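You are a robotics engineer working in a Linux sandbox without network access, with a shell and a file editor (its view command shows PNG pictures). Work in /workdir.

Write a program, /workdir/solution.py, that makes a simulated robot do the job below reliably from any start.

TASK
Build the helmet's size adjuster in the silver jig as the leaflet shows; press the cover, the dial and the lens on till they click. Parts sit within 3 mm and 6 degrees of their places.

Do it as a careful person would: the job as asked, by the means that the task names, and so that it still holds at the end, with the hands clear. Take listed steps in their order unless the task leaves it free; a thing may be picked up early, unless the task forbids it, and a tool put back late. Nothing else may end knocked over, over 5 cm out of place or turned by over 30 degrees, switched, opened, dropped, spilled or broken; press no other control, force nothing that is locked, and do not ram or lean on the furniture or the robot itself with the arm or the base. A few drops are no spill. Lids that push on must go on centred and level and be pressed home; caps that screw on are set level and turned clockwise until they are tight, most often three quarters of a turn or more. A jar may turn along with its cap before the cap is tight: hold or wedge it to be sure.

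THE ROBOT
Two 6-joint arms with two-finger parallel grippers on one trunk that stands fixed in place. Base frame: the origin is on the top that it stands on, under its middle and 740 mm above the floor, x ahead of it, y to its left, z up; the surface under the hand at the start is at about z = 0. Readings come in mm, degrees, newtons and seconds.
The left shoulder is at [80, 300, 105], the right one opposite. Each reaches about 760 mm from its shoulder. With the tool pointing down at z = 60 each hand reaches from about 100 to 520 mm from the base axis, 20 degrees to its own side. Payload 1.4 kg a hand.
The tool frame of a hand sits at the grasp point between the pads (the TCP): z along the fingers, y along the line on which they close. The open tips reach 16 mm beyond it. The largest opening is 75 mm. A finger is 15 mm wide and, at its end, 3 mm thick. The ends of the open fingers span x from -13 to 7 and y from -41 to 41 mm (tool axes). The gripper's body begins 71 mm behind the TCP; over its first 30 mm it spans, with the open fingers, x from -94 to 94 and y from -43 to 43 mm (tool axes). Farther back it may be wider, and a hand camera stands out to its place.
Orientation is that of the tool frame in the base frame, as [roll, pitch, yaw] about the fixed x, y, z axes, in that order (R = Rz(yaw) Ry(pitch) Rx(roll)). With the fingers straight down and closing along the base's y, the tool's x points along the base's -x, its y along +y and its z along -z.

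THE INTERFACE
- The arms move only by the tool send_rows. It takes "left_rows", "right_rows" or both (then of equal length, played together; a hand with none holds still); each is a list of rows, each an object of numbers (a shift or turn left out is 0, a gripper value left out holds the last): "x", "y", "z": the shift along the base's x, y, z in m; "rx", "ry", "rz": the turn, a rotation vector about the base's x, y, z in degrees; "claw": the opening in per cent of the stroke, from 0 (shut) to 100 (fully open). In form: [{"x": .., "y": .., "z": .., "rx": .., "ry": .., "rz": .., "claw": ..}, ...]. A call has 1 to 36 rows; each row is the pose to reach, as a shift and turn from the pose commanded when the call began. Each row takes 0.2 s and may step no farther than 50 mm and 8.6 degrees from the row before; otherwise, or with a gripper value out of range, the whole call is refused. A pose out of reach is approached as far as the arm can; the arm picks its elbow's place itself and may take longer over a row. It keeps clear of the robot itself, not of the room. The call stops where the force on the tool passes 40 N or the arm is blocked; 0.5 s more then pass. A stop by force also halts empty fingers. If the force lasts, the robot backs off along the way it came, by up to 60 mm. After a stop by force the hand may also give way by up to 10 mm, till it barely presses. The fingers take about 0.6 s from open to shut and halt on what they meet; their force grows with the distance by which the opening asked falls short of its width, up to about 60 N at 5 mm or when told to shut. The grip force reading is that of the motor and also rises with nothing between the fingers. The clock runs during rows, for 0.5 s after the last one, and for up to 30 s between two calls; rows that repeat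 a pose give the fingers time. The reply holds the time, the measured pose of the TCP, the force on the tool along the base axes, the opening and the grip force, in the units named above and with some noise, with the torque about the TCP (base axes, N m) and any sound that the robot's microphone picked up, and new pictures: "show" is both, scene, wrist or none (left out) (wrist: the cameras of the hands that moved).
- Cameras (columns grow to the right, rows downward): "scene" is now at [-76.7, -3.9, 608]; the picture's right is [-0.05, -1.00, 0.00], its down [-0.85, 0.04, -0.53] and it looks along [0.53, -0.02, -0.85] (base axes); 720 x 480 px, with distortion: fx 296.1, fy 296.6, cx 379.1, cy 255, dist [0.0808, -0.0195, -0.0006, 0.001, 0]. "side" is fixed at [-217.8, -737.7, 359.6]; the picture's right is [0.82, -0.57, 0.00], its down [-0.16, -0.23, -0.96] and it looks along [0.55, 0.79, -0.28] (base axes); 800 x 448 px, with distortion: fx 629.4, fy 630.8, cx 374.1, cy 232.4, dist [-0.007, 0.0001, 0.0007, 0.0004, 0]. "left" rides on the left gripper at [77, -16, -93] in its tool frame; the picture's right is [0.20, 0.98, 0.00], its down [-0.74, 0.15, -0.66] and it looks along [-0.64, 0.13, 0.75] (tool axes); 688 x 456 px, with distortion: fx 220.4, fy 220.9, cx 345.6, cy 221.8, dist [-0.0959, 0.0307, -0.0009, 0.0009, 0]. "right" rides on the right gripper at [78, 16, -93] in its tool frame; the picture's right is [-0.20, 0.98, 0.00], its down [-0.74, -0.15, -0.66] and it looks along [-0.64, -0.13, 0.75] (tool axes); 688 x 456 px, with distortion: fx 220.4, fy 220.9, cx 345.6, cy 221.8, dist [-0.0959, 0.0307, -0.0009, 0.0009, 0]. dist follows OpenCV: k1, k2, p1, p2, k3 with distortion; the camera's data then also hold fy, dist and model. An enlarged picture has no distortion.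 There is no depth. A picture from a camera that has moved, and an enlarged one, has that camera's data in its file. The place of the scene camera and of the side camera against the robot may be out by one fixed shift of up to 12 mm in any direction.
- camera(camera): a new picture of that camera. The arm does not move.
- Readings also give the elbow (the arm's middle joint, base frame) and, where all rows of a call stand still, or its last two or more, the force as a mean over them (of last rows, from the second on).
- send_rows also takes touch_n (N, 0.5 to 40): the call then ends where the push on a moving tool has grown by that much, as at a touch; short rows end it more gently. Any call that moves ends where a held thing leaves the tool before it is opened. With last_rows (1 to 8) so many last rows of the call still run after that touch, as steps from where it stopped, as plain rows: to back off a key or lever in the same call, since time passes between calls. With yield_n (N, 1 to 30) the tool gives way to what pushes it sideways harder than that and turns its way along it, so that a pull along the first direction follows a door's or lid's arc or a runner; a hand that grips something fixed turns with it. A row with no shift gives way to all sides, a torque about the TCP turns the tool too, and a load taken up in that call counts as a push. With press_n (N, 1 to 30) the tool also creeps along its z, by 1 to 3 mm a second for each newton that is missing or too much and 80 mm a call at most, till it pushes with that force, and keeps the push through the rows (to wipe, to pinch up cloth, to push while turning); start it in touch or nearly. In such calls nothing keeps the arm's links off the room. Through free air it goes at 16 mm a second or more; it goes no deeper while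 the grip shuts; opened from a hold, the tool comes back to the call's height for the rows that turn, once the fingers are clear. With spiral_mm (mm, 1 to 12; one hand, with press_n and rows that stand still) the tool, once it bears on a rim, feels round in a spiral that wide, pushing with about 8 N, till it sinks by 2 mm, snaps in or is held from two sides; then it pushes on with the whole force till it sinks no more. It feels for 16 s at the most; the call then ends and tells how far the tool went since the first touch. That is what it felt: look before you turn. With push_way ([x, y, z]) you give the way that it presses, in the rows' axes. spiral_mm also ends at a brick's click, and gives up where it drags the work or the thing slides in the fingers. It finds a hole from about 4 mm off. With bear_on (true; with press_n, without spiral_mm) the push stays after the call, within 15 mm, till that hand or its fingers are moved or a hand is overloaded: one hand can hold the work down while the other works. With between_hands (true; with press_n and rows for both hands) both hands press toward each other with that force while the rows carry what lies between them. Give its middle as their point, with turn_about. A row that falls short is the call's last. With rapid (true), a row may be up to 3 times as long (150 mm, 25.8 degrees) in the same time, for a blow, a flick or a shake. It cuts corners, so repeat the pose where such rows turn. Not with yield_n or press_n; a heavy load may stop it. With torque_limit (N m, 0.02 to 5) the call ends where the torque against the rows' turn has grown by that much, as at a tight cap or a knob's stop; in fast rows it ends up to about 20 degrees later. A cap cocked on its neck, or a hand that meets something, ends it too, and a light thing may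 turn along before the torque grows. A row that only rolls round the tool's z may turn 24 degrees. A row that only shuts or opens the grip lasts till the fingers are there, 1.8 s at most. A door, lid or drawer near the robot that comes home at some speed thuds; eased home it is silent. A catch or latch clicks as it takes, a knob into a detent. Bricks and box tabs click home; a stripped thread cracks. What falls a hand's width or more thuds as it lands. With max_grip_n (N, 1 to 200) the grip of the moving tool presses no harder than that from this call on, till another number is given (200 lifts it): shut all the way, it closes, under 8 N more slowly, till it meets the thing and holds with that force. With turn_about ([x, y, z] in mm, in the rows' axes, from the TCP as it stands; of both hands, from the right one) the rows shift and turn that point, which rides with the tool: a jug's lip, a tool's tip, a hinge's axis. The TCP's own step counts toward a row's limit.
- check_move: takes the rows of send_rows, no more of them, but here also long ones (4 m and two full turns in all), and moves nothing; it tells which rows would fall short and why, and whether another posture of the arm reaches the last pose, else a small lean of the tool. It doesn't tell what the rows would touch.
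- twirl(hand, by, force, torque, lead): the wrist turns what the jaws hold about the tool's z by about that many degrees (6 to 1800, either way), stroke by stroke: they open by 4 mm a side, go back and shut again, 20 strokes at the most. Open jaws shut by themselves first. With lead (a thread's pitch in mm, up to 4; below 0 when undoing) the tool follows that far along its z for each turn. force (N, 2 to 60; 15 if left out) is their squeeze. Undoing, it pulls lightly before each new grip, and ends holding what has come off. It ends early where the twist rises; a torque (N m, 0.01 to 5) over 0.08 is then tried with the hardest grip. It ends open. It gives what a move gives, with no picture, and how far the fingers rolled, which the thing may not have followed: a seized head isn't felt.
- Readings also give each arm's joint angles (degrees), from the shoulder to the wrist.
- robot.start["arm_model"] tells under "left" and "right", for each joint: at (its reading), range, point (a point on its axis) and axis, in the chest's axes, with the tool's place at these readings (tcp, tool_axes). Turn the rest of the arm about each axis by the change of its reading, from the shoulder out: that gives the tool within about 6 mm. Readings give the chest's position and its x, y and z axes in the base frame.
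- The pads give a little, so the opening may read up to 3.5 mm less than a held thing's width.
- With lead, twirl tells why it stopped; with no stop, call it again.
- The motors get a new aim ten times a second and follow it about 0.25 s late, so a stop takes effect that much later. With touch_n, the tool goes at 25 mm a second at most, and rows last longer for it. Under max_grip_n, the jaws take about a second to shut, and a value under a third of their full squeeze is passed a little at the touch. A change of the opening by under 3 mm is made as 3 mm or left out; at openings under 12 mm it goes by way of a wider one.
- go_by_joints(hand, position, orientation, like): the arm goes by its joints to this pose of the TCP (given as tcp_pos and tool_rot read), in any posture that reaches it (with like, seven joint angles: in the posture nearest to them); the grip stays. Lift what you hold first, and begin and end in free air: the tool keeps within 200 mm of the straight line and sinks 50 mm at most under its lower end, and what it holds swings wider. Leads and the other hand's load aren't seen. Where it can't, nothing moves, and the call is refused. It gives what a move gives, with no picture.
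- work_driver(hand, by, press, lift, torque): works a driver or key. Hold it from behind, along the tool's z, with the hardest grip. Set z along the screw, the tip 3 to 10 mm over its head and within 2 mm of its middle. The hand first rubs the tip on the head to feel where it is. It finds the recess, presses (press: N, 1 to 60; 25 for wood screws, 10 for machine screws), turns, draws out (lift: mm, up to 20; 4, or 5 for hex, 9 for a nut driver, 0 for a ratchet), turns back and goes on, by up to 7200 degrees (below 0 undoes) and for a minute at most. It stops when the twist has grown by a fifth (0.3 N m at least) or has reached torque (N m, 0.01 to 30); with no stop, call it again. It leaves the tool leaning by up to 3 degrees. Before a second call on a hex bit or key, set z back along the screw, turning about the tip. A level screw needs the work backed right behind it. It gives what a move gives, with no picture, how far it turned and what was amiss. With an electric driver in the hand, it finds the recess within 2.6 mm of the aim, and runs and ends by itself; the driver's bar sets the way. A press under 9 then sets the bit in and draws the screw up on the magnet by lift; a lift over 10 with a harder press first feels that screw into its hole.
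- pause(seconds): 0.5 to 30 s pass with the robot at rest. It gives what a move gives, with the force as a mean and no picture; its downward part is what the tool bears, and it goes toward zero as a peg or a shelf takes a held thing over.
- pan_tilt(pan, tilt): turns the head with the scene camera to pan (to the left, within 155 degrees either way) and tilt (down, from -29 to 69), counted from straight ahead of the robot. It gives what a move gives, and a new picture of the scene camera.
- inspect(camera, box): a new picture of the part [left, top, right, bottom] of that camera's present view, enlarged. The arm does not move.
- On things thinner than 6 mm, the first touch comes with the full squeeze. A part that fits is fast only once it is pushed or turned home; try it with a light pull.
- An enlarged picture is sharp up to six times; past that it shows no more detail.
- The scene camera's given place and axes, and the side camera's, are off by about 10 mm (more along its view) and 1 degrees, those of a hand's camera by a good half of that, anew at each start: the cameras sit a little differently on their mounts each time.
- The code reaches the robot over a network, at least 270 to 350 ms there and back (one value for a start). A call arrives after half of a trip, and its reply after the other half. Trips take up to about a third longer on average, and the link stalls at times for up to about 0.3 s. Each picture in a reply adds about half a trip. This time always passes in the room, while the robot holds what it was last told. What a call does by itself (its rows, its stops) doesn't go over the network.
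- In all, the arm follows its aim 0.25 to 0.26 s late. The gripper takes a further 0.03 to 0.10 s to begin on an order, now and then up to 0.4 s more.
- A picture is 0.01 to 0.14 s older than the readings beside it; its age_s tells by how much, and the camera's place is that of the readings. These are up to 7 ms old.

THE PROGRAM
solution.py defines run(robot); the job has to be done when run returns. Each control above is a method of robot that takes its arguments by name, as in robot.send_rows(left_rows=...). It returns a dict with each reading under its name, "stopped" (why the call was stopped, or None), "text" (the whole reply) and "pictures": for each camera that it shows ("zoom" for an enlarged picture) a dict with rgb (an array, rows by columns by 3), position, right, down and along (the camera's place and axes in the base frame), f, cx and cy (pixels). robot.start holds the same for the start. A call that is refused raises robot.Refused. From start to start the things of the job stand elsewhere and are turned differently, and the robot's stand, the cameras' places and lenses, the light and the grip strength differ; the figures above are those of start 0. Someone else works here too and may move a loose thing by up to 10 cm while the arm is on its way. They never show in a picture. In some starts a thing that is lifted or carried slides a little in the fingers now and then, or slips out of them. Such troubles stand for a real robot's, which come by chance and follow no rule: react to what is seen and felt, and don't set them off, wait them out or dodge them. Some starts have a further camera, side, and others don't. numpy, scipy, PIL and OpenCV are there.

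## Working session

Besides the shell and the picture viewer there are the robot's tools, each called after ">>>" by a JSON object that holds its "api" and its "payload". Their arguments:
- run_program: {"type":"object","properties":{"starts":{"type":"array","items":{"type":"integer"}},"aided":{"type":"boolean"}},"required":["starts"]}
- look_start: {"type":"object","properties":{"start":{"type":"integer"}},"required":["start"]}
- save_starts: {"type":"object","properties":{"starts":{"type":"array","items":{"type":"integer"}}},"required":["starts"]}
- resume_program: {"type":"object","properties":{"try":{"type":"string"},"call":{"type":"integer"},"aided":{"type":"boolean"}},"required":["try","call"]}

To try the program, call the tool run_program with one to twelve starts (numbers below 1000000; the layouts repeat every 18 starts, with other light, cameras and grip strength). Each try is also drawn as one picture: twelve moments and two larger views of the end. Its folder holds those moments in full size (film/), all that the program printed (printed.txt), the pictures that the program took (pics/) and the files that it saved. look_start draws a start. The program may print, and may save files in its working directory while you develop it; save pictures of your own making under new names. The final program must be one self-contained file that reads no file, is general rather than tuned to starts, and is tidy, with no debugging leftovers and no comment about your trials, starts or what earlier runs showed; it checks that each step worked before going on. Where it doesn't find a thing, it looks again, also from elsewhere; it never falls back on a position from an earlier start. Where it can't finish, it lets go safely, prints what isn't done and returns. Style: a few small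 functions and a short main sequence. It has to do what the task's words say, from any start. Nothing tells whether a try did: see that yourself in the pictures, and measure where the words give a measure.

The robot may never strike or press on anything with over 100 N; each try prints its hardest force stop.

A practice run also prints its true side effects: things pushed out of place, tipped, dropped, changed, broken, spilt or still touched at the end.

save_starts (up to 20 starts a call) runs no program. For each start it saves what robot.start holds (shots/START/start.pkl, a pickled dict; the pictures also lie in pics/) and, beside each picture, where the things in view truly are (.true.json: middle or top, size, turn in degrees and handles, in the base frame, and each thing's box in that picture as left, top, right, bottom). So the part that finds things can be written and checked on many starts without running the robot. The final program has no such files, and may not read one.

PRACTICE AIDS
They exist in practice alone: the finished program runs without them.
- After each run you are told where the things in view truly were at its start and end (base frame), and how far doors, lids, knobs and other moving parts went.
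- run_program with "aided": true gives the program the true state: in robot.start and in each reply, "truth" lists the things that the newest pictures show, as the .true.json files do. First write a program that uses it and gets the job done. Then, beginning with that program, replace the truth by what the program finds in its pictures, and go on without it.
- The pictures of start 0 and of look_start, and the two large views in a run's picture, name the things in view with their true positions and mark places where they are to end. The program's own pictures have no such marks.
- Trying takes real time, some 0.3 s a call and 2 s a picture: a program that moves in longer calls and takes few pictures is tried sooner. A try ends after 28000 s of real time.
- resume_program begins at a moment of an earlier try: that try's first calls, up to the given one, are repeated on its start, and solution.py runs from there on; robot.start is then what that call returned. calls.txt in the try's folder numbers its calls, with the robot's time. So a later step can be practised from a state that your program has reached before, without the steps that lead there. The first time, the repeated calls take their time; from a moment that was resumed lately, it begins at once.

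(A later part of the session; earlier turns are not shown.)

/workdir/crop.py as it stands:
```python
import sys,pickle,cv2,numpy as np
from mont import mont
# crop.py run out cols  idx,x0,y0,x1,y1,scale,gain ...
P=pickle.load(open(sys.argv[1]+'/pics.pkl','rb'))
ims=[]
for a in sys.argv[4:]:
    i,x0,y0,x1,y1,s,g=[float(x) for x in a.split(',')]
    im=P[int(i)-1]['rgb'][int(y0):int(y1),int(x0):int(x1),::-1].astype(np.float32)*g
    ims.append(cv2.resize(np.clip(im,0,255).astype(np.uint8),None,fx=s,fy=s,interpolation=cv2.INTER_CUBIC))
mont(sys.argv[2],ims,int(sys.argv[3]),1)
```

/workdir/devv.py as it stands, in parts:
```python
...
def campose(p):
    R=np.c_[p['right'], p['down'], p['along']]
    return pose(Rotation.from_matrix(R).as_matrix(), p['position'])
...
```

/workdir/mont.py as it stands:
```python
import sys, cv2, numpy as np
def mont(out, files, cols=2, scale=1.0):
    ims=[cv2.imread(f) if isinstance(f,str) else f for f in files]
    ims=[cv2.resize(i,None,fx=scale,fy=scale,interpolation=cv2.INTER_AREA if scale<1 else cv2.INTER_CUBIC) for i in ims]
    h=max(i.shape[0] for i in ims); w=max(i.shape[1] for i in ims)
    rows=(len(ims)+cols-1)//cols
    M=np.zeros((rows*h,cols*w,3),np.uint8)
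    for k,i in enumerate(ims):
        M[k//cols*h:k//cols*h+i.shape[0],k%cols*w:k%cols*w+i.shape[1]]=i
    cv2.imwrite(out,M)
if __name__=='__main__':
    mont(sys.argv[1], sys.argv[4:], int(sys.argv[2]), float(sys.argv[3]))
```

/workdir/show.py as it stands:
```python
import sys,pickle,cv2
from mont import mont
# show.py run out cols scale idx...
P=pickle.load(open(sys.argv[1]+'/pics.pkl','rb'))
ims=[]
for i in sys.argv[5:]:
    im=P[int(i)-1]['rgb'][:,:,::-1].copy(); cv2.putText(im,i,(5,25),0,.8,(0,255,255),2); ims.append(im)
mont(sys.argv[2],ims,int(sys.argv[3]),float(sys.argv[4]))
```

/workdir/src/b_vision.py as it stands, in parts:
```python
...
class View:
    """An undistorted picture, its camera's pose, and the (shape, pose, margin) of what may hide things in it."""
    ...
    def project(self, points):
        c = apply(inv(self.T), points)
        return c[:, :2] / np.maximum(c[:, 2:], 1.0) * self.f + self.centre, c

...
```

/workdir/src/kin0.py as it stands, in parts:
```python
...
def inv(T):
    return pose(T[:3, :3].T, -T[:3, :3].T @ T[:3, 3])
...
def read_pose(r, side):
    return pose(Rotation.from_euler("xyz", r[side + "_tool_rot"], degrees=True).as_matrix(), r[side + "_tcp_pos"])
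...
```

```bash
cd /workdir
cat > c6.py <<'EOF'
exec(open('src/kin0.py').read()); exec(open('devv.py').read())
from scipy.optimize import least_squares
P=pickle.load(open('runs/005_start12/pics.pkl','rb'))
def tv(p): return View(p,inv(read_pose(p['reading'],p['cam']))@campose(p))
v1,v3=tv(P[0]),tv(P[2]); print(v1.T)
obs={'tipfront':[(v1,-1,75,(171,82)),(v1,1,75,(504,140)),(v3,-1,19.1,(302,104)),(v3,1,19.1,(389,120))],
'kink':[(v1,-1,75,(110,152)),(v1,1,75,(562,228)),(v3,-1,19.1,(260,178)),(v3,1,19.1,(435,212))],
'padcorner':[(v1,-1,75,(54,356)),(v1,1,75,(609,415)),(v3,-1,19.1,(262,378)),(v3,1,19.1,(436,398))],
'outer':[(v3,-1,19.1,(103,365)),(v3,1,19.1,(540,365))]}
for k,o in obs.items():
    f=lambda x: np.ravel([v.project(np.array([[x[0],x[3]+s*(w/2+x[1]),x[2]]]))[0][0]-u for v,s,w,u in o]+[[x[1]*.01,x[3]*.01]])
    r=least_squares(f,[0,1,0,0]); print(k,r.x,r.fun)
EOF
python3 c6.py; python3 crop.py runs/005_start12 v/a.png 3 1,90,60,230,200,3.5,1.5 1,440,120,580,260,3.5,1.8 9,250,40,420,200,3,2.5
```

```text
[[  0.2   -0.74  -0.64  76.3 ]
 [  0.98   0.15   0.13 -16.28]
 [  0.    -0.66   0.75 -92.57]
 [  0.     0.     0.     1.  ]]
tipfront [-2.77  0.37 24.18 -0.31] [ 1.06  0.1   1.31 -0.42 -1.25  0.65 -1.12 -0.35  0.   -0.  ]
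kink [-5.77  8.26  0.65  1.06] [ 0.48  4.34  1.62 -1.36 -1.49  1.67 -0.55 -5.07  0.08  0.01]
padcorner [ -4.18   3.28 -43.08   0.85] [ 1.34 -1.67  1.21  2.23 -1.26 -0.02 -1.32 -0.32  0.03  0.01]
outer [ 41.68   4.37 -69.93 -10.07] [  2.83 -24.1   -3.1   26.43   0.04  -0.1 ]
```

View /workdir/v/a.png

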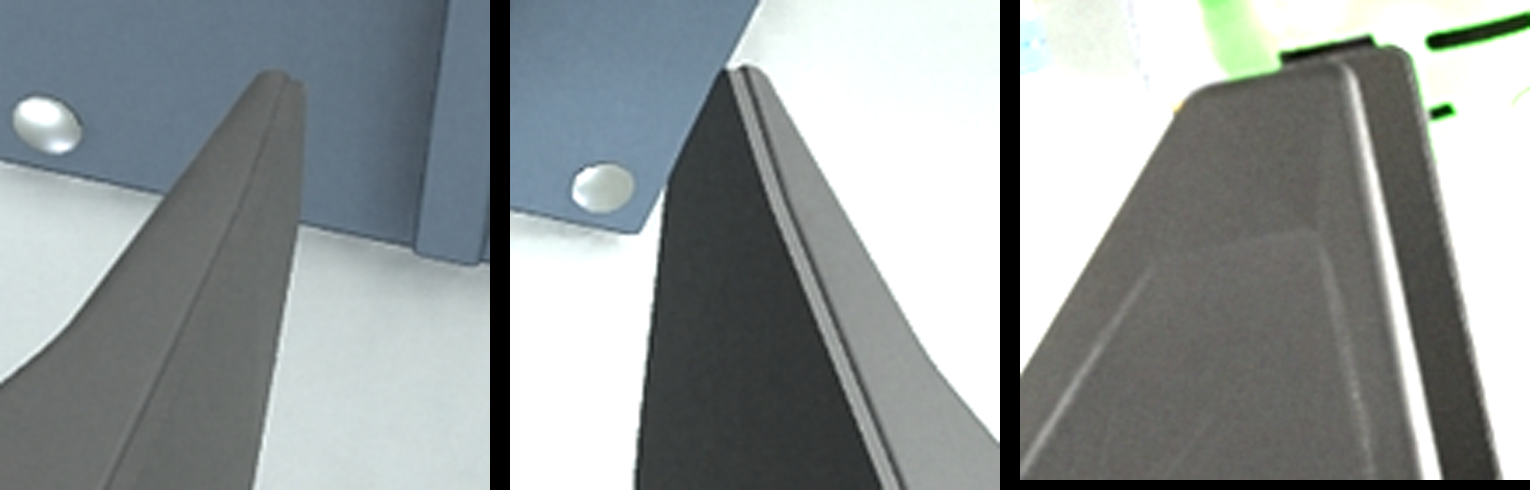

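```bash
cd /workdir && ls -la . src runs && cat src/a_geom.py
```

```text
.:
total 128
drwxr-xr-x  8 agent agent 4096 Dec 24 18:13 .
drwxr-xr-x 22 root  root  4096 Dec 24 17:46 ..
-rw-r--r--  1 agent agent  336 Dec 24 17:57 an1.py
-rw-r--r--  1 agent agent  820 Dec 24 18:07 c1.py
-rw-r--r--  1 agent agent  893 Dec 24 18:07 c2.py
-rw-r--r--  1 agent agent 1426 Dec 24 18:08 c3.py
-rw-r--r--  1 agent agent 1809 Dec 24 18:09 c4.py
-rw-r--r--  1 agent agent 1844 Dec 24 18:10 c5.py
-rw-r--r--  1 agent agent  831 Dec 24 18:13 c6.py
-rw-r--r--  1 agent agent  480 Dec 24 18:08 crop.py
-rw-r--r--  1 agent agent 3267 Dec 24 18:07 devv.py
-rw-r--r--  1 agent agent 1645 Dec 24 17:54 exp1.py
-rw-r--r--  1 agent agent 1979 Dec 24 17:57 exp2.py
-rw-r--r--  1 agent agent  792 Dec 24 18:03 exp3.py
-rw-r--r--  1 agent agent 2659 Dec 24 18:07 jig2.pkl
-rw-r--r--  1 agent agent 2659 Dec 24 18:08 jig3.pkl
-rw-r--r--  1 agent agent 5636 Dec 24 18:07 jigposes.pkl
-rw-r--r--  1 agent agent  627 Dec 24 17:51 mont.py
drwxr-xr-x  2 agent agent 4096 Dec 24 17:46 pics
-rw-r--r--  1 agent agent 1229 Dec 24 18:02 rect.py
drwxr-xr-x  6 agent agent 4096 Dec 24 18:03 runs
drwxr-xr-x 20 agent agent 4096 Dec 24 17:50 shots
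-rw-r--r--  1 agent agent  322 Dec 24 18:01 show.py
-rw-r--r--  1 agent agent 4956 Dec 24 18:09 shp0.py
-rw-r--r--  1 agent agent 5499 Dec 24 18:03 solution.py
drwxr-xr-x  2 agent agent 4096 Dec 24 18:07 src
drwxr-xr-x  3 agent agent 4096 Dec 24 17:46 start0
drwxr-xr-x  2 agent agent 4096 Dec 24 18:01 v

runs:
total 24
drwxr-xr-x 6 agent agent 4096 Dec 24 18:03 .
drwxr-xr-x 8 agent agent 4096 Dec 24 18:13 ..
drwxr-xr-x 4 agent agent 4096 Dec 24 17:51 002_start0
drwxr-xr-x 4 agent agent 4096 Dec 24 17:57 003_start12
drwxr-xr-x 4 agent agent 4096 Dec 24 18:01 004_start12
drwxr-xr-x 4 agent agent 4096 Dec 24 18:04 005_start12

src:
total 32
drwxr-xr-x 2 agent agent  4096 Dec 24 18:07 .
drwxr-xr-x 8 agent agent  4096 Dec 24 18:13 ..
-rw-r--r-- 1 agent agent  1462 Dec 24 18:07 a_geom.py
-rw-r--r-- 1 agent agent 11011 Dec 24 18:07 b_vision.py
-rw-r--r-- 1 agent agent  2253 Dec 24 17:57 dev0.py
-rw-r--r-- 1 agent agent  2454 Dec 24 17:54 kin0.py
import math

import cv2
import numpy as np
from scipy.spatial import ConvexHull
from scipy.spatial.transform import Rotation


# ---------------------------------------------------------------- poses (4 x 4, mm and degrees)

def rot(axis, degrees):
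    axis = np.eye(3)["xyz".index(axis)] if isinstance(axis, str) else np.asarray(axis, float)
    return cv2.Rodrigues(axis * math.radians(degrees))[0]


def rotvec(R):
    return Rotation.from_matrix(R).as_rotvec(degrees=True)


def pose(R=None, p=(0, 0, 0)):
    T = np.eye(4)
    if R is not None:
        T[:3, :3] = R
    T[:3, 3] = p
    return T


def inv(T):
    return pose(T[:3, :3].T, -T[:3, :3].T @ T[:3, 3])


def apply(T, points):
    return np.asarray(points, float) @ T[:3, :3].T + T[:3, 3]


def moved(T, step):
    """T shifted by step[:3] and turned about its own origin by step[3:], both along the outer axes."""
    step = np.r_[step, 0, 0, 0][:6]
    return pose(rot(step[3:], 1) @ T[:3, :3], T[:3, 3] + step[:3])


def gap(A, B):
    """The step that moves A to B."""
    return np.r_[B[:3, 3] - A[:3, 3], rotvec(B[:3, :3] @ A[:3, :3].T)]


def norm(v):
    return float(np.linalg.norm(v))


def unit(v):
    return v / np.maximum(np.linalg.norm(v, axis=-1, keepdims=True), 1e-9)


def yaw_of(T):
    return math.degrees(math.atan2(T[1, 0], T[0, 0]))


def tilt_of(T):
    return math.degrees(math.acos(np.clip(T[2, 2], -1, 1)))


def upright(p, yaw=0.0):
    return pose(rot("z", yaw), p)
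```

```bash
cd /workdir && cat src/b_vision.py && cat src/kin0.py src/dev0.py
```

```text
# ---------------------------------------------------------------- shapes and their fit to pictures

class Shape:
    """The sharp edges of a thing, and the convex solids that it is made of."""

    def __init__(self, spacing=1.0):
        self.spacing = spacing
        self.points, self.tangents = np.zeros((0, 3)), np.zeros((0, 3))
        self.limbs, self.solids = [], []

    def add(self, points, tangents):
        self.points = np.vstack([self.points, points])
        self.tangents = np.vstack([self.tangents, np.broadcast_to(tangents, points.shape)])

    def line(self, *corners):
        for a, b in zip(np.array(corners[:-1], float), np.array(corners[1:], float)):
            n = max(1, int(norm(b - a) / self.spacing + 0.37))
            self.add(a + np.outer((np.arange(n) + 1) / (n + 1), b - a), unit(b - a))

    def loop(self, corners):
        self.line(*corners, corners[0])

    def circle(self, r, z, x=0.0, y=0.0):
        a = np.linspace(0, 2 * np.pi, 8 * int(r / self.spacing + 1.37), endpoint=False)
        self.add(np.c_[x + r * np.cos(a), y + r * np.sin(a), z + 0 * a], np.c_[-np.sin(a), np.cos(a), 0 * a])

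    def solid(self, corners):
        corners = np.array(corners, float)
        faces = np.unique(ConvexHull(corners).equations.round(5), axis=0)
        self.solids.append((faces[:, :3], -faces[:, 3], corners))

    def stack(self, *loops, edges=True):
        """A convex solid through level outlines, given from the bottom up."""
        self.solid(np.vstack(loops))
        if edges:
            for corners in loops:
                self.loop(corners)
            for column in zip(*loops):
                self.line(*column)

    def drum(self, r, bottom, top, x=0.0, y=0.0, chamfer=0.0, limb=True):
        """An upright cylinder; its outline depends on the viewpoint."""
        a = np.linspace(0, 2 * np.pi, 20, endpoint=False)
        levels = [(r, bottom), (r, top - chamfer), (r - chamfer, top)]
        self.solid(np.vstack([np.c_[x + s * np.cos(a), y + s * np.sin(a), z + 0 * a] for s, z in levels]))
        if limb:
            self.limbs.append((x, y, r, bottom, top - chamfer))

    def outline(self, eye):
        """Points and tangents of all edges, for an eye given in the shape's own frame."""
        points, tangents = [self.points], [self.tangents]
        for x, y, r, bottom, top in self.limbs:
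            spread = math.acos(min(1.0, r / math.hypot(eye[0] - x, eye[1] - y)))
            z = np.linspace(bottom, top, int((top - bottom) / self.spacing + 2.37))[1:-1]
            for a in math.atan2(eye[1] - y, eye[0] - x) + np.array([-spread, spread]):
                points.append(np.c_[x + r * math.cos(a) + 0 * z, y + r * math.sin(a) + 0 * z, z])
                tangents.append(np.tile([0.0, 0.0, 1.0], (len(z), 1)))
        return np.vstack(points), np.vstack(tangents)

    def hides(self, points, eye, grow):
        hidden = np.zeros(len(points), bool)
        for normals, offsets, _ in self.solids:
            along = (eye - points) @ normals.T
            t = (offsets + grow - points @ normals.T) / np.where(np.abs(along) < 1e-9, 1e-9, along)
            enter = np.where(along < -1e-9, t, 0).max(axis=1)
            hidden |= np.maximum(enter, 0) < np.where(along > -1e-9, t, 1).min(axis=1)
        return hidden

    def distance(self, points):
        """About how far points lie outside the shape (below 0 inside)."""
        return np.min([(points @ normals.T - offsets).max(axis=-1) for normals, offsets, _ in self.solids], axis=0)

    def corners(self):
        return np.vstack([corners for _, _, corners in self.solids])


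def rect(x0, x1, y0, y1, z, inset=0.0):
    (x0, x1), (y0, y1) = sorted((x0, x1)), sorted((y0, y1))
    return [(x0 + inset, y0 + inset, z), (x1 - inset, y0 + inset, z),
            (x1 - inset, y1 - inset, z), (x0 + inset, y1 - inset, z)]


class View:
    """An undistorted picture, its camera's pose, and the (shape, pose, margin) of what may hide things in it."""

    def __init__(self, picture, T, screens=()):
        self.rgb, self.T, self.screens = picture["rgb"], T, list(screens)
        self.f, self.centre = picture["f"], np.array([picture["cx"], picture["cy"]])
        mix = np.array([[1 / 3, 1, 0.5], [1 / 3, -1, 0.5], [1 / 3, 0, -1]], np.float32)
        self.image = cv2.GaussianBlur(self.rgb.astype(np.float32) @ mix, (0, 0), 0.8)
        self.size = np.array(self.rgb.shape[1::-1])
        self.grain = float(np.median(np.linalg.norm(self.image[::4, 2::4] - self.image[::4, :-2:4], axis=2))) / 2

    def project(self, points):
        c = apply(inv(self.T), points)
        return c[:, :2] / np.maximum(c[:, 2:], 1.0) * self.f + self.centre, c

    def rays(self, pixels):
        flat = (np.atleast_2d(pixels) - self.centre) / self.f
        return unit(np.c_[flat, np.ones(len(flat))] @ self.T[:3, :3].T)

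    def on_level(self, pixels, z):
        rays = self.rays(pixels)
        return self.T[:3, 3] + rays * ((z - self.T[2, 3]) / np.minimum(rays[:, 2:], -1e-3))

    def contains(self, pixels, border=3):
        return ((pixels >= border) & (pixels < self.size - border)).all(axis=1)

    def visible(self, shape, T):
        """The edge points and tangents of a shape that show in the picture, in the shape's frame."""
        eye = self.T[:3, 3]
        points, tangents = shape.outline(apply(inv(T), eye))
        keep = np.flatnonzero(self.contains(self.project(apply(T, points))[0]))
        for other, place, grow in [(shape, T, -0.08)] + self.screens:
            to_other = inv(place)
            keep = keep[~other.hides(apply(to_other @ T, points[keep]), apply(to_other, eye), grow)]
        return points[keep], tangents[keep]

    def edge_frames(self, points, tangents):
        """Pixels and unit normals of edge points, and the pixels that each moves across its edge per mm."""
        pixels, c = self.project(points)
        along = unit(self.project(points + 0.1 * tangents)[0] - pixels)
        normals = np.c_[-along[:, 1], along[:, 0]]
        slope = np.c_[normals, -(normals * c[:, :2]).sum(axis=1) / c[:, 2]] * self.f / c[:, 2:]
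        return pixels, normals, slope @ self.T[:3, :3].T

    def edges_across(self, pixels, normals, reach):
        """Offsets and strengths (0 to 1) of the picture's edges along each normal."""
        steps = np.arange(-reach - 2, reach + 3, dtype=np.float32)
        along = np.c_[normals[:, 1], -normals[:, 0]]
        profile = 0
        for side in (-1.5, 0, 1.5):
            at = ((pixels + side * along)[:, None] + steps[:, None] * normals[:, None]).astype(np.float32)
            profile = profile + cv2.remap(self.image, at[..., 0], at[..., 1], cv2.INTER_LINEAR,
                                          borderMode=cv2.BORDER_REPLICATE) / 3
        slope = np.linalg.norm(profile[:, 2:] - profile[:, :-2], axis=2) / 2
        before, g, after = slope[:, :-2], slope[:, 1:-1], slope[:, 2:]
        offsets = steps[2:-2] + np.clip(0.5 * (before - after) / np.minimum(before + after - 2 * g, -1e-6), -0.5, 0.5)
        strength = g ** 2 / (g ** 2 + (0.6 + 2 * self.grain) ** 2)
        rival = cv2.dilate(g, np.ones((1, 11), np.uint8))
        return offsets, strength * np.sqrt(g / (rival + 1e-6)) * ((g >= before) & (g > after))

    def match(self, points, tangents, spread):
        """For each edge point: how far the picture's edge lies from it, how sure that is, and its slope."""
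        pixels, normals, slope = self.edge_frames(points, tangents)
        offsets, strength = self.edges_across(pixels, normals, int(2.5 * spread + 2))
        likely = strength * np.exp(-0.5 * (offsets / spread) ** 2)
        total = likely.sum(axis=1)
        return (likely * offsets).sum(axis=1) / (total + 1e-9), total / (total + 0.3), slope, likely.max(axis=1)

    def slide(self, shape, T, reach):
        """T shifted across the line of sight, by up to reach mm, to where most of its edges show; and that share."""
        points, tangents = self.visible(shape, T)
        if len(points) < 10:
            return T, 0.0
        pixels, normals, _ = self.edge_frames(apply(T, points), tangents @ T[:3, :3].T)
        scale = self.f / self.project(T[None, :3, 3])[1][0, 2]
        r = int(reach * scale / 2) + 1
        maps = np.pad(self.edge_maps(), ((0, 0), (r, r), (r, r)))
        kinds = np.round(np.arctan2(normals[:, 1], normals[:, 0]) / np.pi * len(maps)).astype(int) % len(maps)
        votes = sum(maps[k, v:v + 2 * r + 1, u:u + 2 * r + 1] for k, (u, v) in zip(kinds, (pixels / 2).astype(int)))
        v, u = np.unravel_index(votes.argmax(), votes.shape)
        return moved(T, self.T[:3, :2] @ [u - r, v - r] * 2 / scale), votes.max() / len(points)

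    def edge_maps(self):
        if not hasattr(self, "maps"):
            self.maps = edge_maps(cv2.resize(self.image, None, fx=0.5, fy=0.5, interpolation=cv2.INTER_AREA),
                                  1.0 + 2 * self.grain)
        return self.maps


def edge_maps(image, faint, kinds=12):
    """For each direction, how clearly an edge with that normal passes near each pixel (about 0 to 1)."""
    gx, gy = cv2.Sobel(image, -1, 1, 0, scale=1 / 8), cv2.Sobel(image, -1, 0, 1, scale=1 / 8)
    xx, yy, xy = (gx * gx).sum(axis=2), (gy * gy).sum(axis=2), (gx * gy).sum(axis=2)
    power, angle = xx + yy, 0.5 * np.arctan2(2 * xy, xx - yy)
    strength = power / (power + faint ** 2 + 0.7 * cv2.blur(power, (7, 7)))
    maps = [cv2.dilate(strength * np.cos(angle - k * np.pi / kinds) ** 12, np.ones((2, 2), np.uint8))
            for k in range(kinds)]
    return np.array([m - 0.6 * cv2.blur(m, (15, 15)) for m in (cv2.GaussianBlur(m, (0, 0), 0.7) for m in maps)])


def fit(shape, views, T, doubt, spreads=(6, 4, 3, 2, 1.5, 1, 1), prior=None):
    """Fit a pose to the edges in the views. doubt: how far (mm, degrees) it may be from the prior, along the axes
    of the world. Returns the pose and the share of the visible edges that the pictures confirm."""
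    prior = T if prior is None else prior
    stiffness = np.diag(1 / np.square(doubt, dtype=float))
    share = 0.0
    for k, spread in enumerate(spreads):
        if k % 3 == 0:
            seen = [(view,) + view.visible(shape, T) for view in views]
            seen = [item for item in seen if len(item[1]) > 5]
            if not seen:
                return T, 0.0
        for _ in range(3):
            H, b, support = stiffness.copy(), stiffness @ gap(T, prior), []
            for view, points, tangents in seen:
                arms = points @ T[:3, :3].T
                offsets, weights, slope, best = view.match(arms + T[:3, 3], tangents @ T[:3, :3].T, spread)
                J = np.c_[slope, np.radians(np.cross(arms, slope))]
                weights = weights * min(1.0, 200 / len(points)) / spread ** 2
                H += J.T @ (J * weights[:, None])
                b += J.T @ (weights * offsets)
                support.append(best)
            T = moved(T, np.linalg.solve(H, b))
            share = float(np.concatenate(support).mean())
    return T, share
import math
import numpy as np
import cv2
from scipy.spatial.transform import Rotation

FLIP = np.diag([-1.0, 1.0, -1.0])
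BASE = {"left": np.array([60.0, 300.0, 105.0]), "right": np.array([60.0, -300.0, 105.0])}
SIGN = {"left": 1, "right": -1}
def rot(axis, deg):
    v = np.eye(3)["xyz".index(axis)] if isinstance(axis, str) else np.asarray(axis, float)
    return cv2.Rodrigues(v * math.radians(deg))[0]
def rotvec(R):
    return Rotation.from_matrix(R).as_rotvec(degrees=True)
def pose(R=None, p=(0, 0, 0)):
    T = np.eye(4)
    T[:3, :3] = np.eye(3) if R is None else R
    T[:3, 3] = p
    return T
def inv(T):
    return pose(T[:3, :3].T, -T[:3, :3].T @ T[:3, 3])
def fk(side, q):
    a, s, e, w, t, r = q
    Ra = rot("z", a)
    Rw = Ra @ rot("y", s + e + w - 180)
    R = Rw @ rot("x", t) @ rot("z", r) @ FLIP
    p = BASE[side] + Ra @ (np.array([20, 0, 0]) + rot("y", s) @ [0, 0, 264] + rot("y", s + e - 90) @ [245, 0, 60]) + Rw @ [0, 0, -74]
    return pose(R, p + R @ [44, 0, 166.3])
def ik(side, T):
    R = T[:3, :3]
    p5 = T[:3, 3] - R @ [44, 0, 166.3] - BASE[side]
    a = math.degrees(math.atan2(p5[1], p5[0]))
    ph, t, r = Rotation.from_matrix(rot("z", -a) @ R @ FLIP).as_euler("YXZ", degrees=True)
    u = math.hypot(p5[0], p5[1]) - 20 + 74 * math.sin(math.radians(ph))
    v = p5[2] + 74 * math.cos(math.radians(ph))
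    d, l1, l2 = math.hypot(u, v), 264.0, math.hypot(245, 60)
    if d > l1 + l2 - 0.01: return None
    s = math.degrees(math.atan2(u, v) - math.acos((l1 * l1 + d * d - l2 * l2) / (2 * l1 * d)))
    e = 180 - math.degrees(math.acos((l1 * l1 + l2 * l2 - d * d) / (2 * l1 * l2))) + math.degrees(math.atan2(60, 245))
    return np.array([a, s, e, ph + 180 - s - e, t, r])
def read_pose(r, side):
    return pose(Rotation.from_euler("xyz", r[side + "_tool_rot"], degrees=True).as_matrix(), r[side + "_tcp_pos"])
def read_q(r, side):
    j = r[side + "_joint angles"]; g = SIGN[side]
    return np.array([-g * j[0], j[1], j[3], j[4], g * (j[5] - 90), g * j[6]])
def down(p, yaw=0, tilt=0):
    return pose(rot("z", yaw) @ rot("y", -tilt) @ FLIP, p)
def rows_between(A, B, step=25.0, turn=6.0, extra=0):
    d = B[:3, 3] - A[:3, 3]; w = rotvec(B[:3, :3] @ A[:3, :3].T)
    n = max(1, math.ceil(np.linalg.norm(d) / step), math.ceil(np.linalg.norm(w) / turn))
    rows = [dict(zip(("x", "y", "z", "rx", "ry", "rz"), map(float, np.r_[d / 1000, w] * k / n))) for k in range(1, n + 1)]
    return rows + [rows[-1]] * extra
import pickle, time
np.set_printoptions(precision=2, suppress=True, linewidth=200)
class Dev:
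    def __init__(s, robot):
        s.robot = robot; s.r = robot.start; s.log = []; s.pics = []
        s.cmd = {k: down([400, 297 * SIGN[k], 120]) for k in SIGN}
        s.full = dict(robot.start['pictures'])
        s.mount = {k: inv(read_pose(s.r, k)) @ s.campose(s.full[k]) for k in SIGN}
        s.scene = s.campose(s.full['scene'])
    def campose(s, p):
        return pose(np.c_[p['right'], p['down'], p['along']], p['position'])
    def go(s, side, T, claw=None, **kw):
        rows = rows_between(s.cmd[side], T, extra=1)
        if claw is not None: rows = [dict(x, claw=claw) for x in rows]
        s.r = s.robot.send_rows(**{side + '_rows': rows}, **kw)
        s.cmd[side] = T
        if s.r['stopped']: print('STOPPED', s.r['stopped'])
        return read_pose(s.r, side)
    def reach(s, side, T, n=1):
        M = s.go(side, T)
        for i in range(n):
            C = s.cmd[side]
            M = s.go(side, pose(T[:3, :3] @ M[:3, :3].T @ C[:3, :3], C[:3, 3] + T[:3, 3] - M[:3, 3]))
        return M
    def shot(s, cam, p, rad, tag=''):
        f = s.full[cam]
        T = read_pose(s.r, cam) @ s.mount[cam] if cam in SIGN else s.campose(f)
        c = inv(T) @ np.r_[p, 1]
        K = np.array([[f['f'], 0, f['cx']], [0, f['fy'], f['cy']], [0, 0, 1]])
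        u = cv2.projectPoints(c[None, :3], np.zeros(3), np.zeros(3), K, np.array(f['dist']))[0].ravel()
        h = rad * f['f'] / c[2]
        H, W = f['rgb'].shape[:2]
        box = [int(max(0, u[0] - 1.5 * h)), int(max(0, u[1] - h)), int(min(W, u[0] + 1.5 * h)), int(min(H, u[1] + h))]
        t0 = time.time()
        r = s.robot.inspect(camera=cam, box=box)
        s.keep(r['pictures']['zoom'], cam, tag)
        print(len(s.pics), tag, box, r['text'], r['pictures']['zoom']['rgb'].shape, round(time.time() - t0, 1))
    def whole(s, cam, tag=''):
        r = s.robot.camera(camera=cam)
        s.keep(r['pictures'][cam], cam, tag)
        print(len(s.pics), tag, 'whole')
    def keep(s, p, cam, tag):
        s.pics.append(dict(p, cam=cam, tag=tag, reading={k: v for k, v in s.r.items() if k != 'pictures'}))
    def save(s):
        pickle.dump(s.pics, open('pics.pkl', 'wb'))
```

```bash
cd /workdir && cat shp0.py devv.py show.py crop.py exp3.py
```

```text
def jig(d):
    s = Shape()
    s.stack(rect(-150,150,-40,40,0), rect(-150,150,-40,40,11.9), edges=False)
    for sx in (-1, 1):
        top = d['padR'] if sx > 0 else d['padL']
        lo = rect(sx*d['pad0'], sx*d['pad1'], -d['padw'], d['padw'], 12)
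        s.stack(lo, rect(sx*d['pad0'], sx*d['pad1'], -d['padw'], d['padw'], top))
        pt = d['pinR'] if sx > 0 else d['pinL']
        s.drum(d['pinr'], top, pt, sx*d['pinx'], chamfer=d['pinc'])
        s.circle(d['pinr'], pt-d['pinc'], sx*d['pinx']); s.circle(d['pinr2'], pt, sx*d['pinx'])
        for sy in (-1, 1):
            s.circle(d['scr'], d['scz'], sx*d['scx'], sy*d['scy'])
            for x0,x1,y0,y1 in ((d['ax0'],d['ax1'],d['ay0'],d['ay1']),(d['bx0'],d['bx1'],d['by0'],d['by1'])):
                a=(sx*x0,sx*x1,sy*y0,sy*y1)
                s.stack(rect(*a,12),rect(*a,d['bz1']),rect(*a,d['bz2'],d['bc']))
    return s
JIG0=dict(padR=17,padL=14.4,pad0=94,pad1=132,padw=15,pinR=26,pinL=23.5,pinr=2.5,pinr2=1.3,pinx=120,pinc=1.2,scr=4,scz=12.1,scx=140,scy=31,ax0=28.5,ax1=40.5,ay0=16.5,ay1=22.5,bx0=40.4,bx1=46.5,by0=12.5,by1=22.5,bz1=16.5,bz2=18,bc=1.5)
def housing(d):
    s = Shape()
    L,W=d['L'],d['W']
    s.stack(rect(-L,L,-W,W,0), rect(-L,L,-W,W,d['fl']), edges=False)
    s.loop(rect(-L,L,-W,W,d['z0']))
    for sx in (-1,1): s.line((sx*L,-d['Wi'],d['fl']),(sx*L,d['Wi'],d['fl']))
    for sy in (-1,1):
        prof=[(W,d['fl']),(W,d['h']-d['c']),(W-d['c'],d['h']),(d['Wi']+d['c'],d['h']),(d['Wi'],d['h']-d['c']),(d['Wi'],d['fl'])]
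        ends=[[(sx*L,sy*y,z) for y,z in prof] for sx in (-1,1)]
        s.solid(ends[0]+ends[1])
        for e in ends: s.line(*e)
        for a,b in list(zip(*ends))[1:5]: s.line(a,b)
    s.drum(d['r'],d['fl'],d['top'],chamfer=d['pc']); s.circle(d['r'],d['top']-d['pc']); s.circle(d['r2'],d['top'])
    return s
HOUSING0=dict(L=38,W=16,Wi=12.5,fl=2.2,h=9.5,c=1,r=2.5,r2=1.3,top=26,pc=1.2,z0=0.1)
def band(d):
    s=Shape(); W=d['W']; t=d['t']; a=d['a']; b=d['b']
    for x0,x1,y0,y1 in ((a,d['s0'],-W,W),(d['s0'],d['s1'],-W,-d['ws']),(d['s0'],d['s1'],d['wt'],W),(d['s1'],b,-W,W)):
        s.stack(rect(x0,x1,y0,y1,0),rect(x0,x1,y0,y1,t),edges=False)
    for z in (0,t):
        s.loop(rect(a,b,-W,W,z))
        s.line((d['s0'],d['wt'],z),(d['s0'],-d['ws'],z),(d['s1'],-d['ws'],z),(d['s1'],d['wt'],z))
    s.circle(d['hr'],t,d['hx'])
    k=(d['k0'],d['k1'],-d['kw'],d['kw'])
    s.stack(rect(*k,t),rect(*k,d['kh']))
    return s
BAND0=dict(W=12,t=2.5,a=-75.5,b=75.5,s0=14.5,s1=67.5,ws=8.7,wt=7,hr=3.5,hx=-64.5,k0=-27,k1=-7,kw=7,kh=14.3)
def cover(d):
    s=Shape(); L,W=d['L'],d['W']
    s.stack(rect(-L,L,-W,W,d['u']),rect(-L,L,-W,W,d['top']))
    s.circle(d['hr'],d['top'])
    for sy in (-1,1):
        k=(-d['tl'],d['tl'],sy*d['ti'],sy*d['to']); s.stack(rect(*k,0),rect(*k,d['u']))
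    return s
COVER0=dict(L=38,W=19.5,u=7.5,top=10,hr=6.4,tl=24,ti=16.6,to=19.3)
def star(n,r0,r1,z,flat=0.13):
    return [((r1 if k in (1,2) else r0)*math.cos(a),(r1 if k in (1,2) else r0)*math.sin(a),z) for i in range(n) for k,f in enumerate((-.5,-flat,flat)) for a in [2*math.pi*(i+f)/n]]
def pinion(d):
    s=Shape(.5); s.drum(d['r'],d['g'],d['top'],chamfer=d['c']); s.drum(d['R'],0,d['g'],limb=False)
    s.circle(d['r'],d['top']-d['c']); s.circle(d['r']-d['c'],d['top']); s.circle(d['b']+d['bc'],d['top']); s.circle(d['b'],d['top']-d['bc'])
    s.solids=s.solids[1:]; s.drum(d['r'],d['g'],d['top']-1,limb=False)
    return s
PINION0=dict(r=5.7,g=6,top=23,c=.5,R=7,b=2.9,bc=.5)
def dial(d):
    s=Shape(.7); s.drum(d['r'],d['g'],d['top']-1,limb=False); s.drum(d['R'],0,d['g'],limb=False); s.limbs.append((0,0,d['r'],d['g']+1,d['top']-d['c']))
    s.circle(d['r'],d['top']-d['c']); s.circle(d['r']-d['c'],d['top']); s.circle(d['b']+d['bc'],d['top']); s.circle(d['b'],d['top']-d['bc'])
    return s
DIAL0=dict(r=17,g=12,top=19,c=.6,R=18,b=10.9,bc=.6)
def board(d):
    s=Shape(.5); s.drum(d['r'],d['g'],d['top']); s.drum(d['r0'],0,d['g']); s.drum(d['l'],d['top'],d['lt'],limb=False,chamfer=1)
    s.circle(d['r'],d['top']); s.circle(d['r'],d['g']); s.circle(d['r0'],0); s.circle(d['l'],d['lz'])
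    return s
BOARD0=dict(r=10.3,r0=10.2,g=5,top=8,l=2.5,lt=10,lz=9)
def spacer(d):
    s=Shape(.5); s.drum(d['r'],d['z0'],d['top']-1,limb=False); s.limbs.append((0,0,d['r'],d['z0'],d['top']-d['c']))
    s.circle(d['r'],d['z0']); s.circle(d['r'],d['top']-d['c']); s.circle(d['r']-d['c'],d['top']); s.circle(d['b']+d['bc'],d['top']); s.circle(d['b'],d['top']-d['bc'])
    return s
SPACER0=dict(r=9.4,z0=0.3,top=5,c=.6,b=6.1,bc=.6)
def ring(d):
    s=Shape(.5); s.drum(d['r0'],0,d['top']-1,limb=False)
    s.circle(d['b']+d['bc'],d['top']); s.circle(d['b'],d['top']-d['bc'])
    s.loop(star(22,d['r0'],d['r'],d['tz']))
    return s
RING0=dict(r=11.9,r0=10.7,top=7,tz=6.7,b=6.15,bc=.6)
def lens(d):
    s=Shape(.7); s.drum(d['r'],0,d['h']); s.circle(d['r'],0); s.circle(d['r'],d['h']); s.circle(d['r2'],d['top'])
    return s
LENS0=dict(r=14.4,h=9.5,r2=13.2,top=11.5)
exec(open('/workdir/src/a_geom.py').read()); exec(open('/workdir/src/b_vision.py').read())
import pickle,sys,time
from mont import mont
np.set_printoptions(precision=2, suppress=True, linewidth=200)
def campose(p):
    R=np.c_[p['right'], p['down'], p['along']]
    return pose(Rotation.from_matrix(R).as_matrix(), p['position'])
def undist(p,f=None):
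    if 'dist' not in p: return p
    K=np.array([[p['f'],0,p['cx']],[0,p['fy'],p['cy']],[0,0,1]])
    K2=K.copy(); K2[1,1]=K2[0,0]
    return dict(p,rgb=cv2.undistort(p['rgb'],K,np.array(p['dist']),None,K2))
def draw(view, items, scale=1, crop=None):
    im=cv2.resize(view.rgb[:,:,::-1].copy(),None,fx=scale,fy=scale,interpolation=cv2.INTER_CUBIC)
    allp=[]
    for shape,T in items:
        p,t=view.visible(shape,T)
        if len(p)==0: continue
        px=view.project(apply(T,p))[0]
        best=view.match(apply(T,p),t@T[:3,:3].T,1.0)[3]
        allp.append(px)
        for u,b in zip(px,best):
            c=tuple(int(round(x)) for x in (u+.5)*scale-.5)
            cv2.circle(im,c,1 if scale>1.5 else 0,(0,255,0) if b>.4 else (0,0,255),-1)
    if crop and allp:
        a=np.vstack(allp)*scale; lo=np.maximum(a.min(0)-crop,0).astype(int); hi=(a.max(0)+crop).astype(int)
        im=im[lo[1]:hi[1],lo[0]:hi[0]]
    return im
def bundle(builder, d, free, views, poses, doubt, spreads=(3,2,1.5,1.5,1,1,1,1), pd=1.0, priors=None):
    """views[i] sees shape at poses[i]; refines dims."""
    d=dict(d); d0=dict(d); poses=list(poses); priors=list(poses) if priors is None else priors; n=len(free)
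    for sp in spreads:
      for it in range(2):
        s=builder(d); alt=[]
        for k in free:
            e=dict(d); e[k]+=1e-3; alt.append(builder(e))
        N=n+6*len(views); H=np.zeros((N,N)); b=np.zeros(N); sh=[]
        for j,k in enumerate(free): H[j,j]+=1/pd**2; b[j]+=(d0[k]-d[k])/pd**2
        for i,(vs,T) in enumerate(zip(views,poses)):
          sl=slice(n+6*i,n+6*i+6); S=np.diag(1/np.square(doubt,dtype=float)); H[sl,sl]+=S; b[sl]+=S@gap(T,priors[i])
          for v in (vs if isinstance(vs,list) else [vs]):
            eye=apply(inv(T),v.T[:3,3]); P,Tn=s.outline(eye)
            keep=np.flatnonzero(v.contains(v.project(apply(T,P))[0]))
            for o,pl,g in [(s,T,-.08)]+v.screens:
                keep=keep[~o.hides(apply(inv(pl)@T,P[keep]),apply(inv(pl),v.T[:3,3]),g)]
            if len(keep)<5: sh.append(0); continue
            arms=P[keep]@T[:3,:3].T
            off,w,slope,best=v.match(arms+T[:3,3],Tn[keep]@T[:3,:3].T,sp); w=w/sp**2
            J=np.zeros((len(keep),n+6))
            for j,a in enumerate(alt):
                Q=a.outline(eye)[0]
                if Q.shape==P.shape: J[:,j]=(((Q-P)[keep]/1e-3@T[:3,:3].T)*slope).sum(1)
            J[:,n:]=np.c_[slope,np.radians(np.cross(arms,slope))]
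            ix=np.r_[np.arange(n),np.arange(n+6*i,n+6*i+6)]
            H[np.ix_(ix,ix)]+=J.T@(J*w[:,None]); b[ix]+=J.T@(w*off); sh.append(best.mean())
        x=np.linalg.solve(H,b)
        for j,k in enumerate(free): d[k]+=x[j]
        poses=[moved(T,x[n+6*i:n+6*i+6]) for i,T in enumerate(poses)]
    sd=np.sqrt(np.diag(np.linalg.inv(H)))
    print('  '.join('%s=%.2f(%.2f)'%(k,d[k],sd[j]) for j,k in enumerate(free))); print('share',np.array(sh))
    return d,poses
import sys,pickle,cv2
from mont import mont
# show.py run out cols scale idx...
P=pickle.load(open(sys.argv[1]+'/pics.pkl','rb'))
ims=[]
for i in sys.argv[5:]:
    im=P[int(i)-1]['rgb'][:,:,::-1].copy(); cv2.putText(im,i,(5,25),0,.8,(0,255,255),2); ims.append(im)
mont(sys.argv[2],ims,int(sys.argv[3]),float(sys.argv[4]))
import sys,pickle,cv2,numpy as np
from mont import mont
# crop.py run out cols  idx,x0,y0,x1,y1,scale,gain ...
P=pickle.load(open(sys.argv[1]+'/pics.pkl','rb'))
ims=[]
for a in sys.argv[4:]:
    i,x0,y0,x1,y1,s,g=[float(x) for x in a.split(',')]
    im=P[int(i)-1]['rgb'][int(y0):int(y1),int(x0):int(x1),::-1].astype(np.float32)*g
    ims.append(cv2.resize(np.clip(im,0,255).astype(np.uint8),None,fx=s,fy=s,interpolation=cv2.INTER_CUBIC))
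mont(sys.argv[2],ims,int(sys.argv[3]),1)
def run(robot):
    d = Dev(robot)
    for side in SIGN:
        for claw in (100, 50, 25, 0):
            d.go(side, d.cmd[side], claw=claw); d.go(side, d.cmd[side], claw=claw); d.go(side, d.cmd[side], claw=claw)
            print(d.r[side + '_opening'], d.r[side + '_gripper_force'])
            r = robot.inspect(camera=side, box=[230, 160, 460, 312]); d.keep(r['pictures']['zoom'], side, 'fing')
    d.go('left', d.cmd['left'], claw=50); d.go('right', d.cmd['right'], claw=100)
    d.reach('right', down([300, -130, 60], 90, 45))
    for yaw in (0, -30, -60, -90):
        P = np.array([300, 20, 90])
        d.reach('left', down(P, yaw))
        d.shot('right', P + [0, 0, 20], 50, 'side'); d.shot('side', P + [0, 0, 50], 100, 'side')
    d.whole('right'); d.whole('scene')
    d.save()
```

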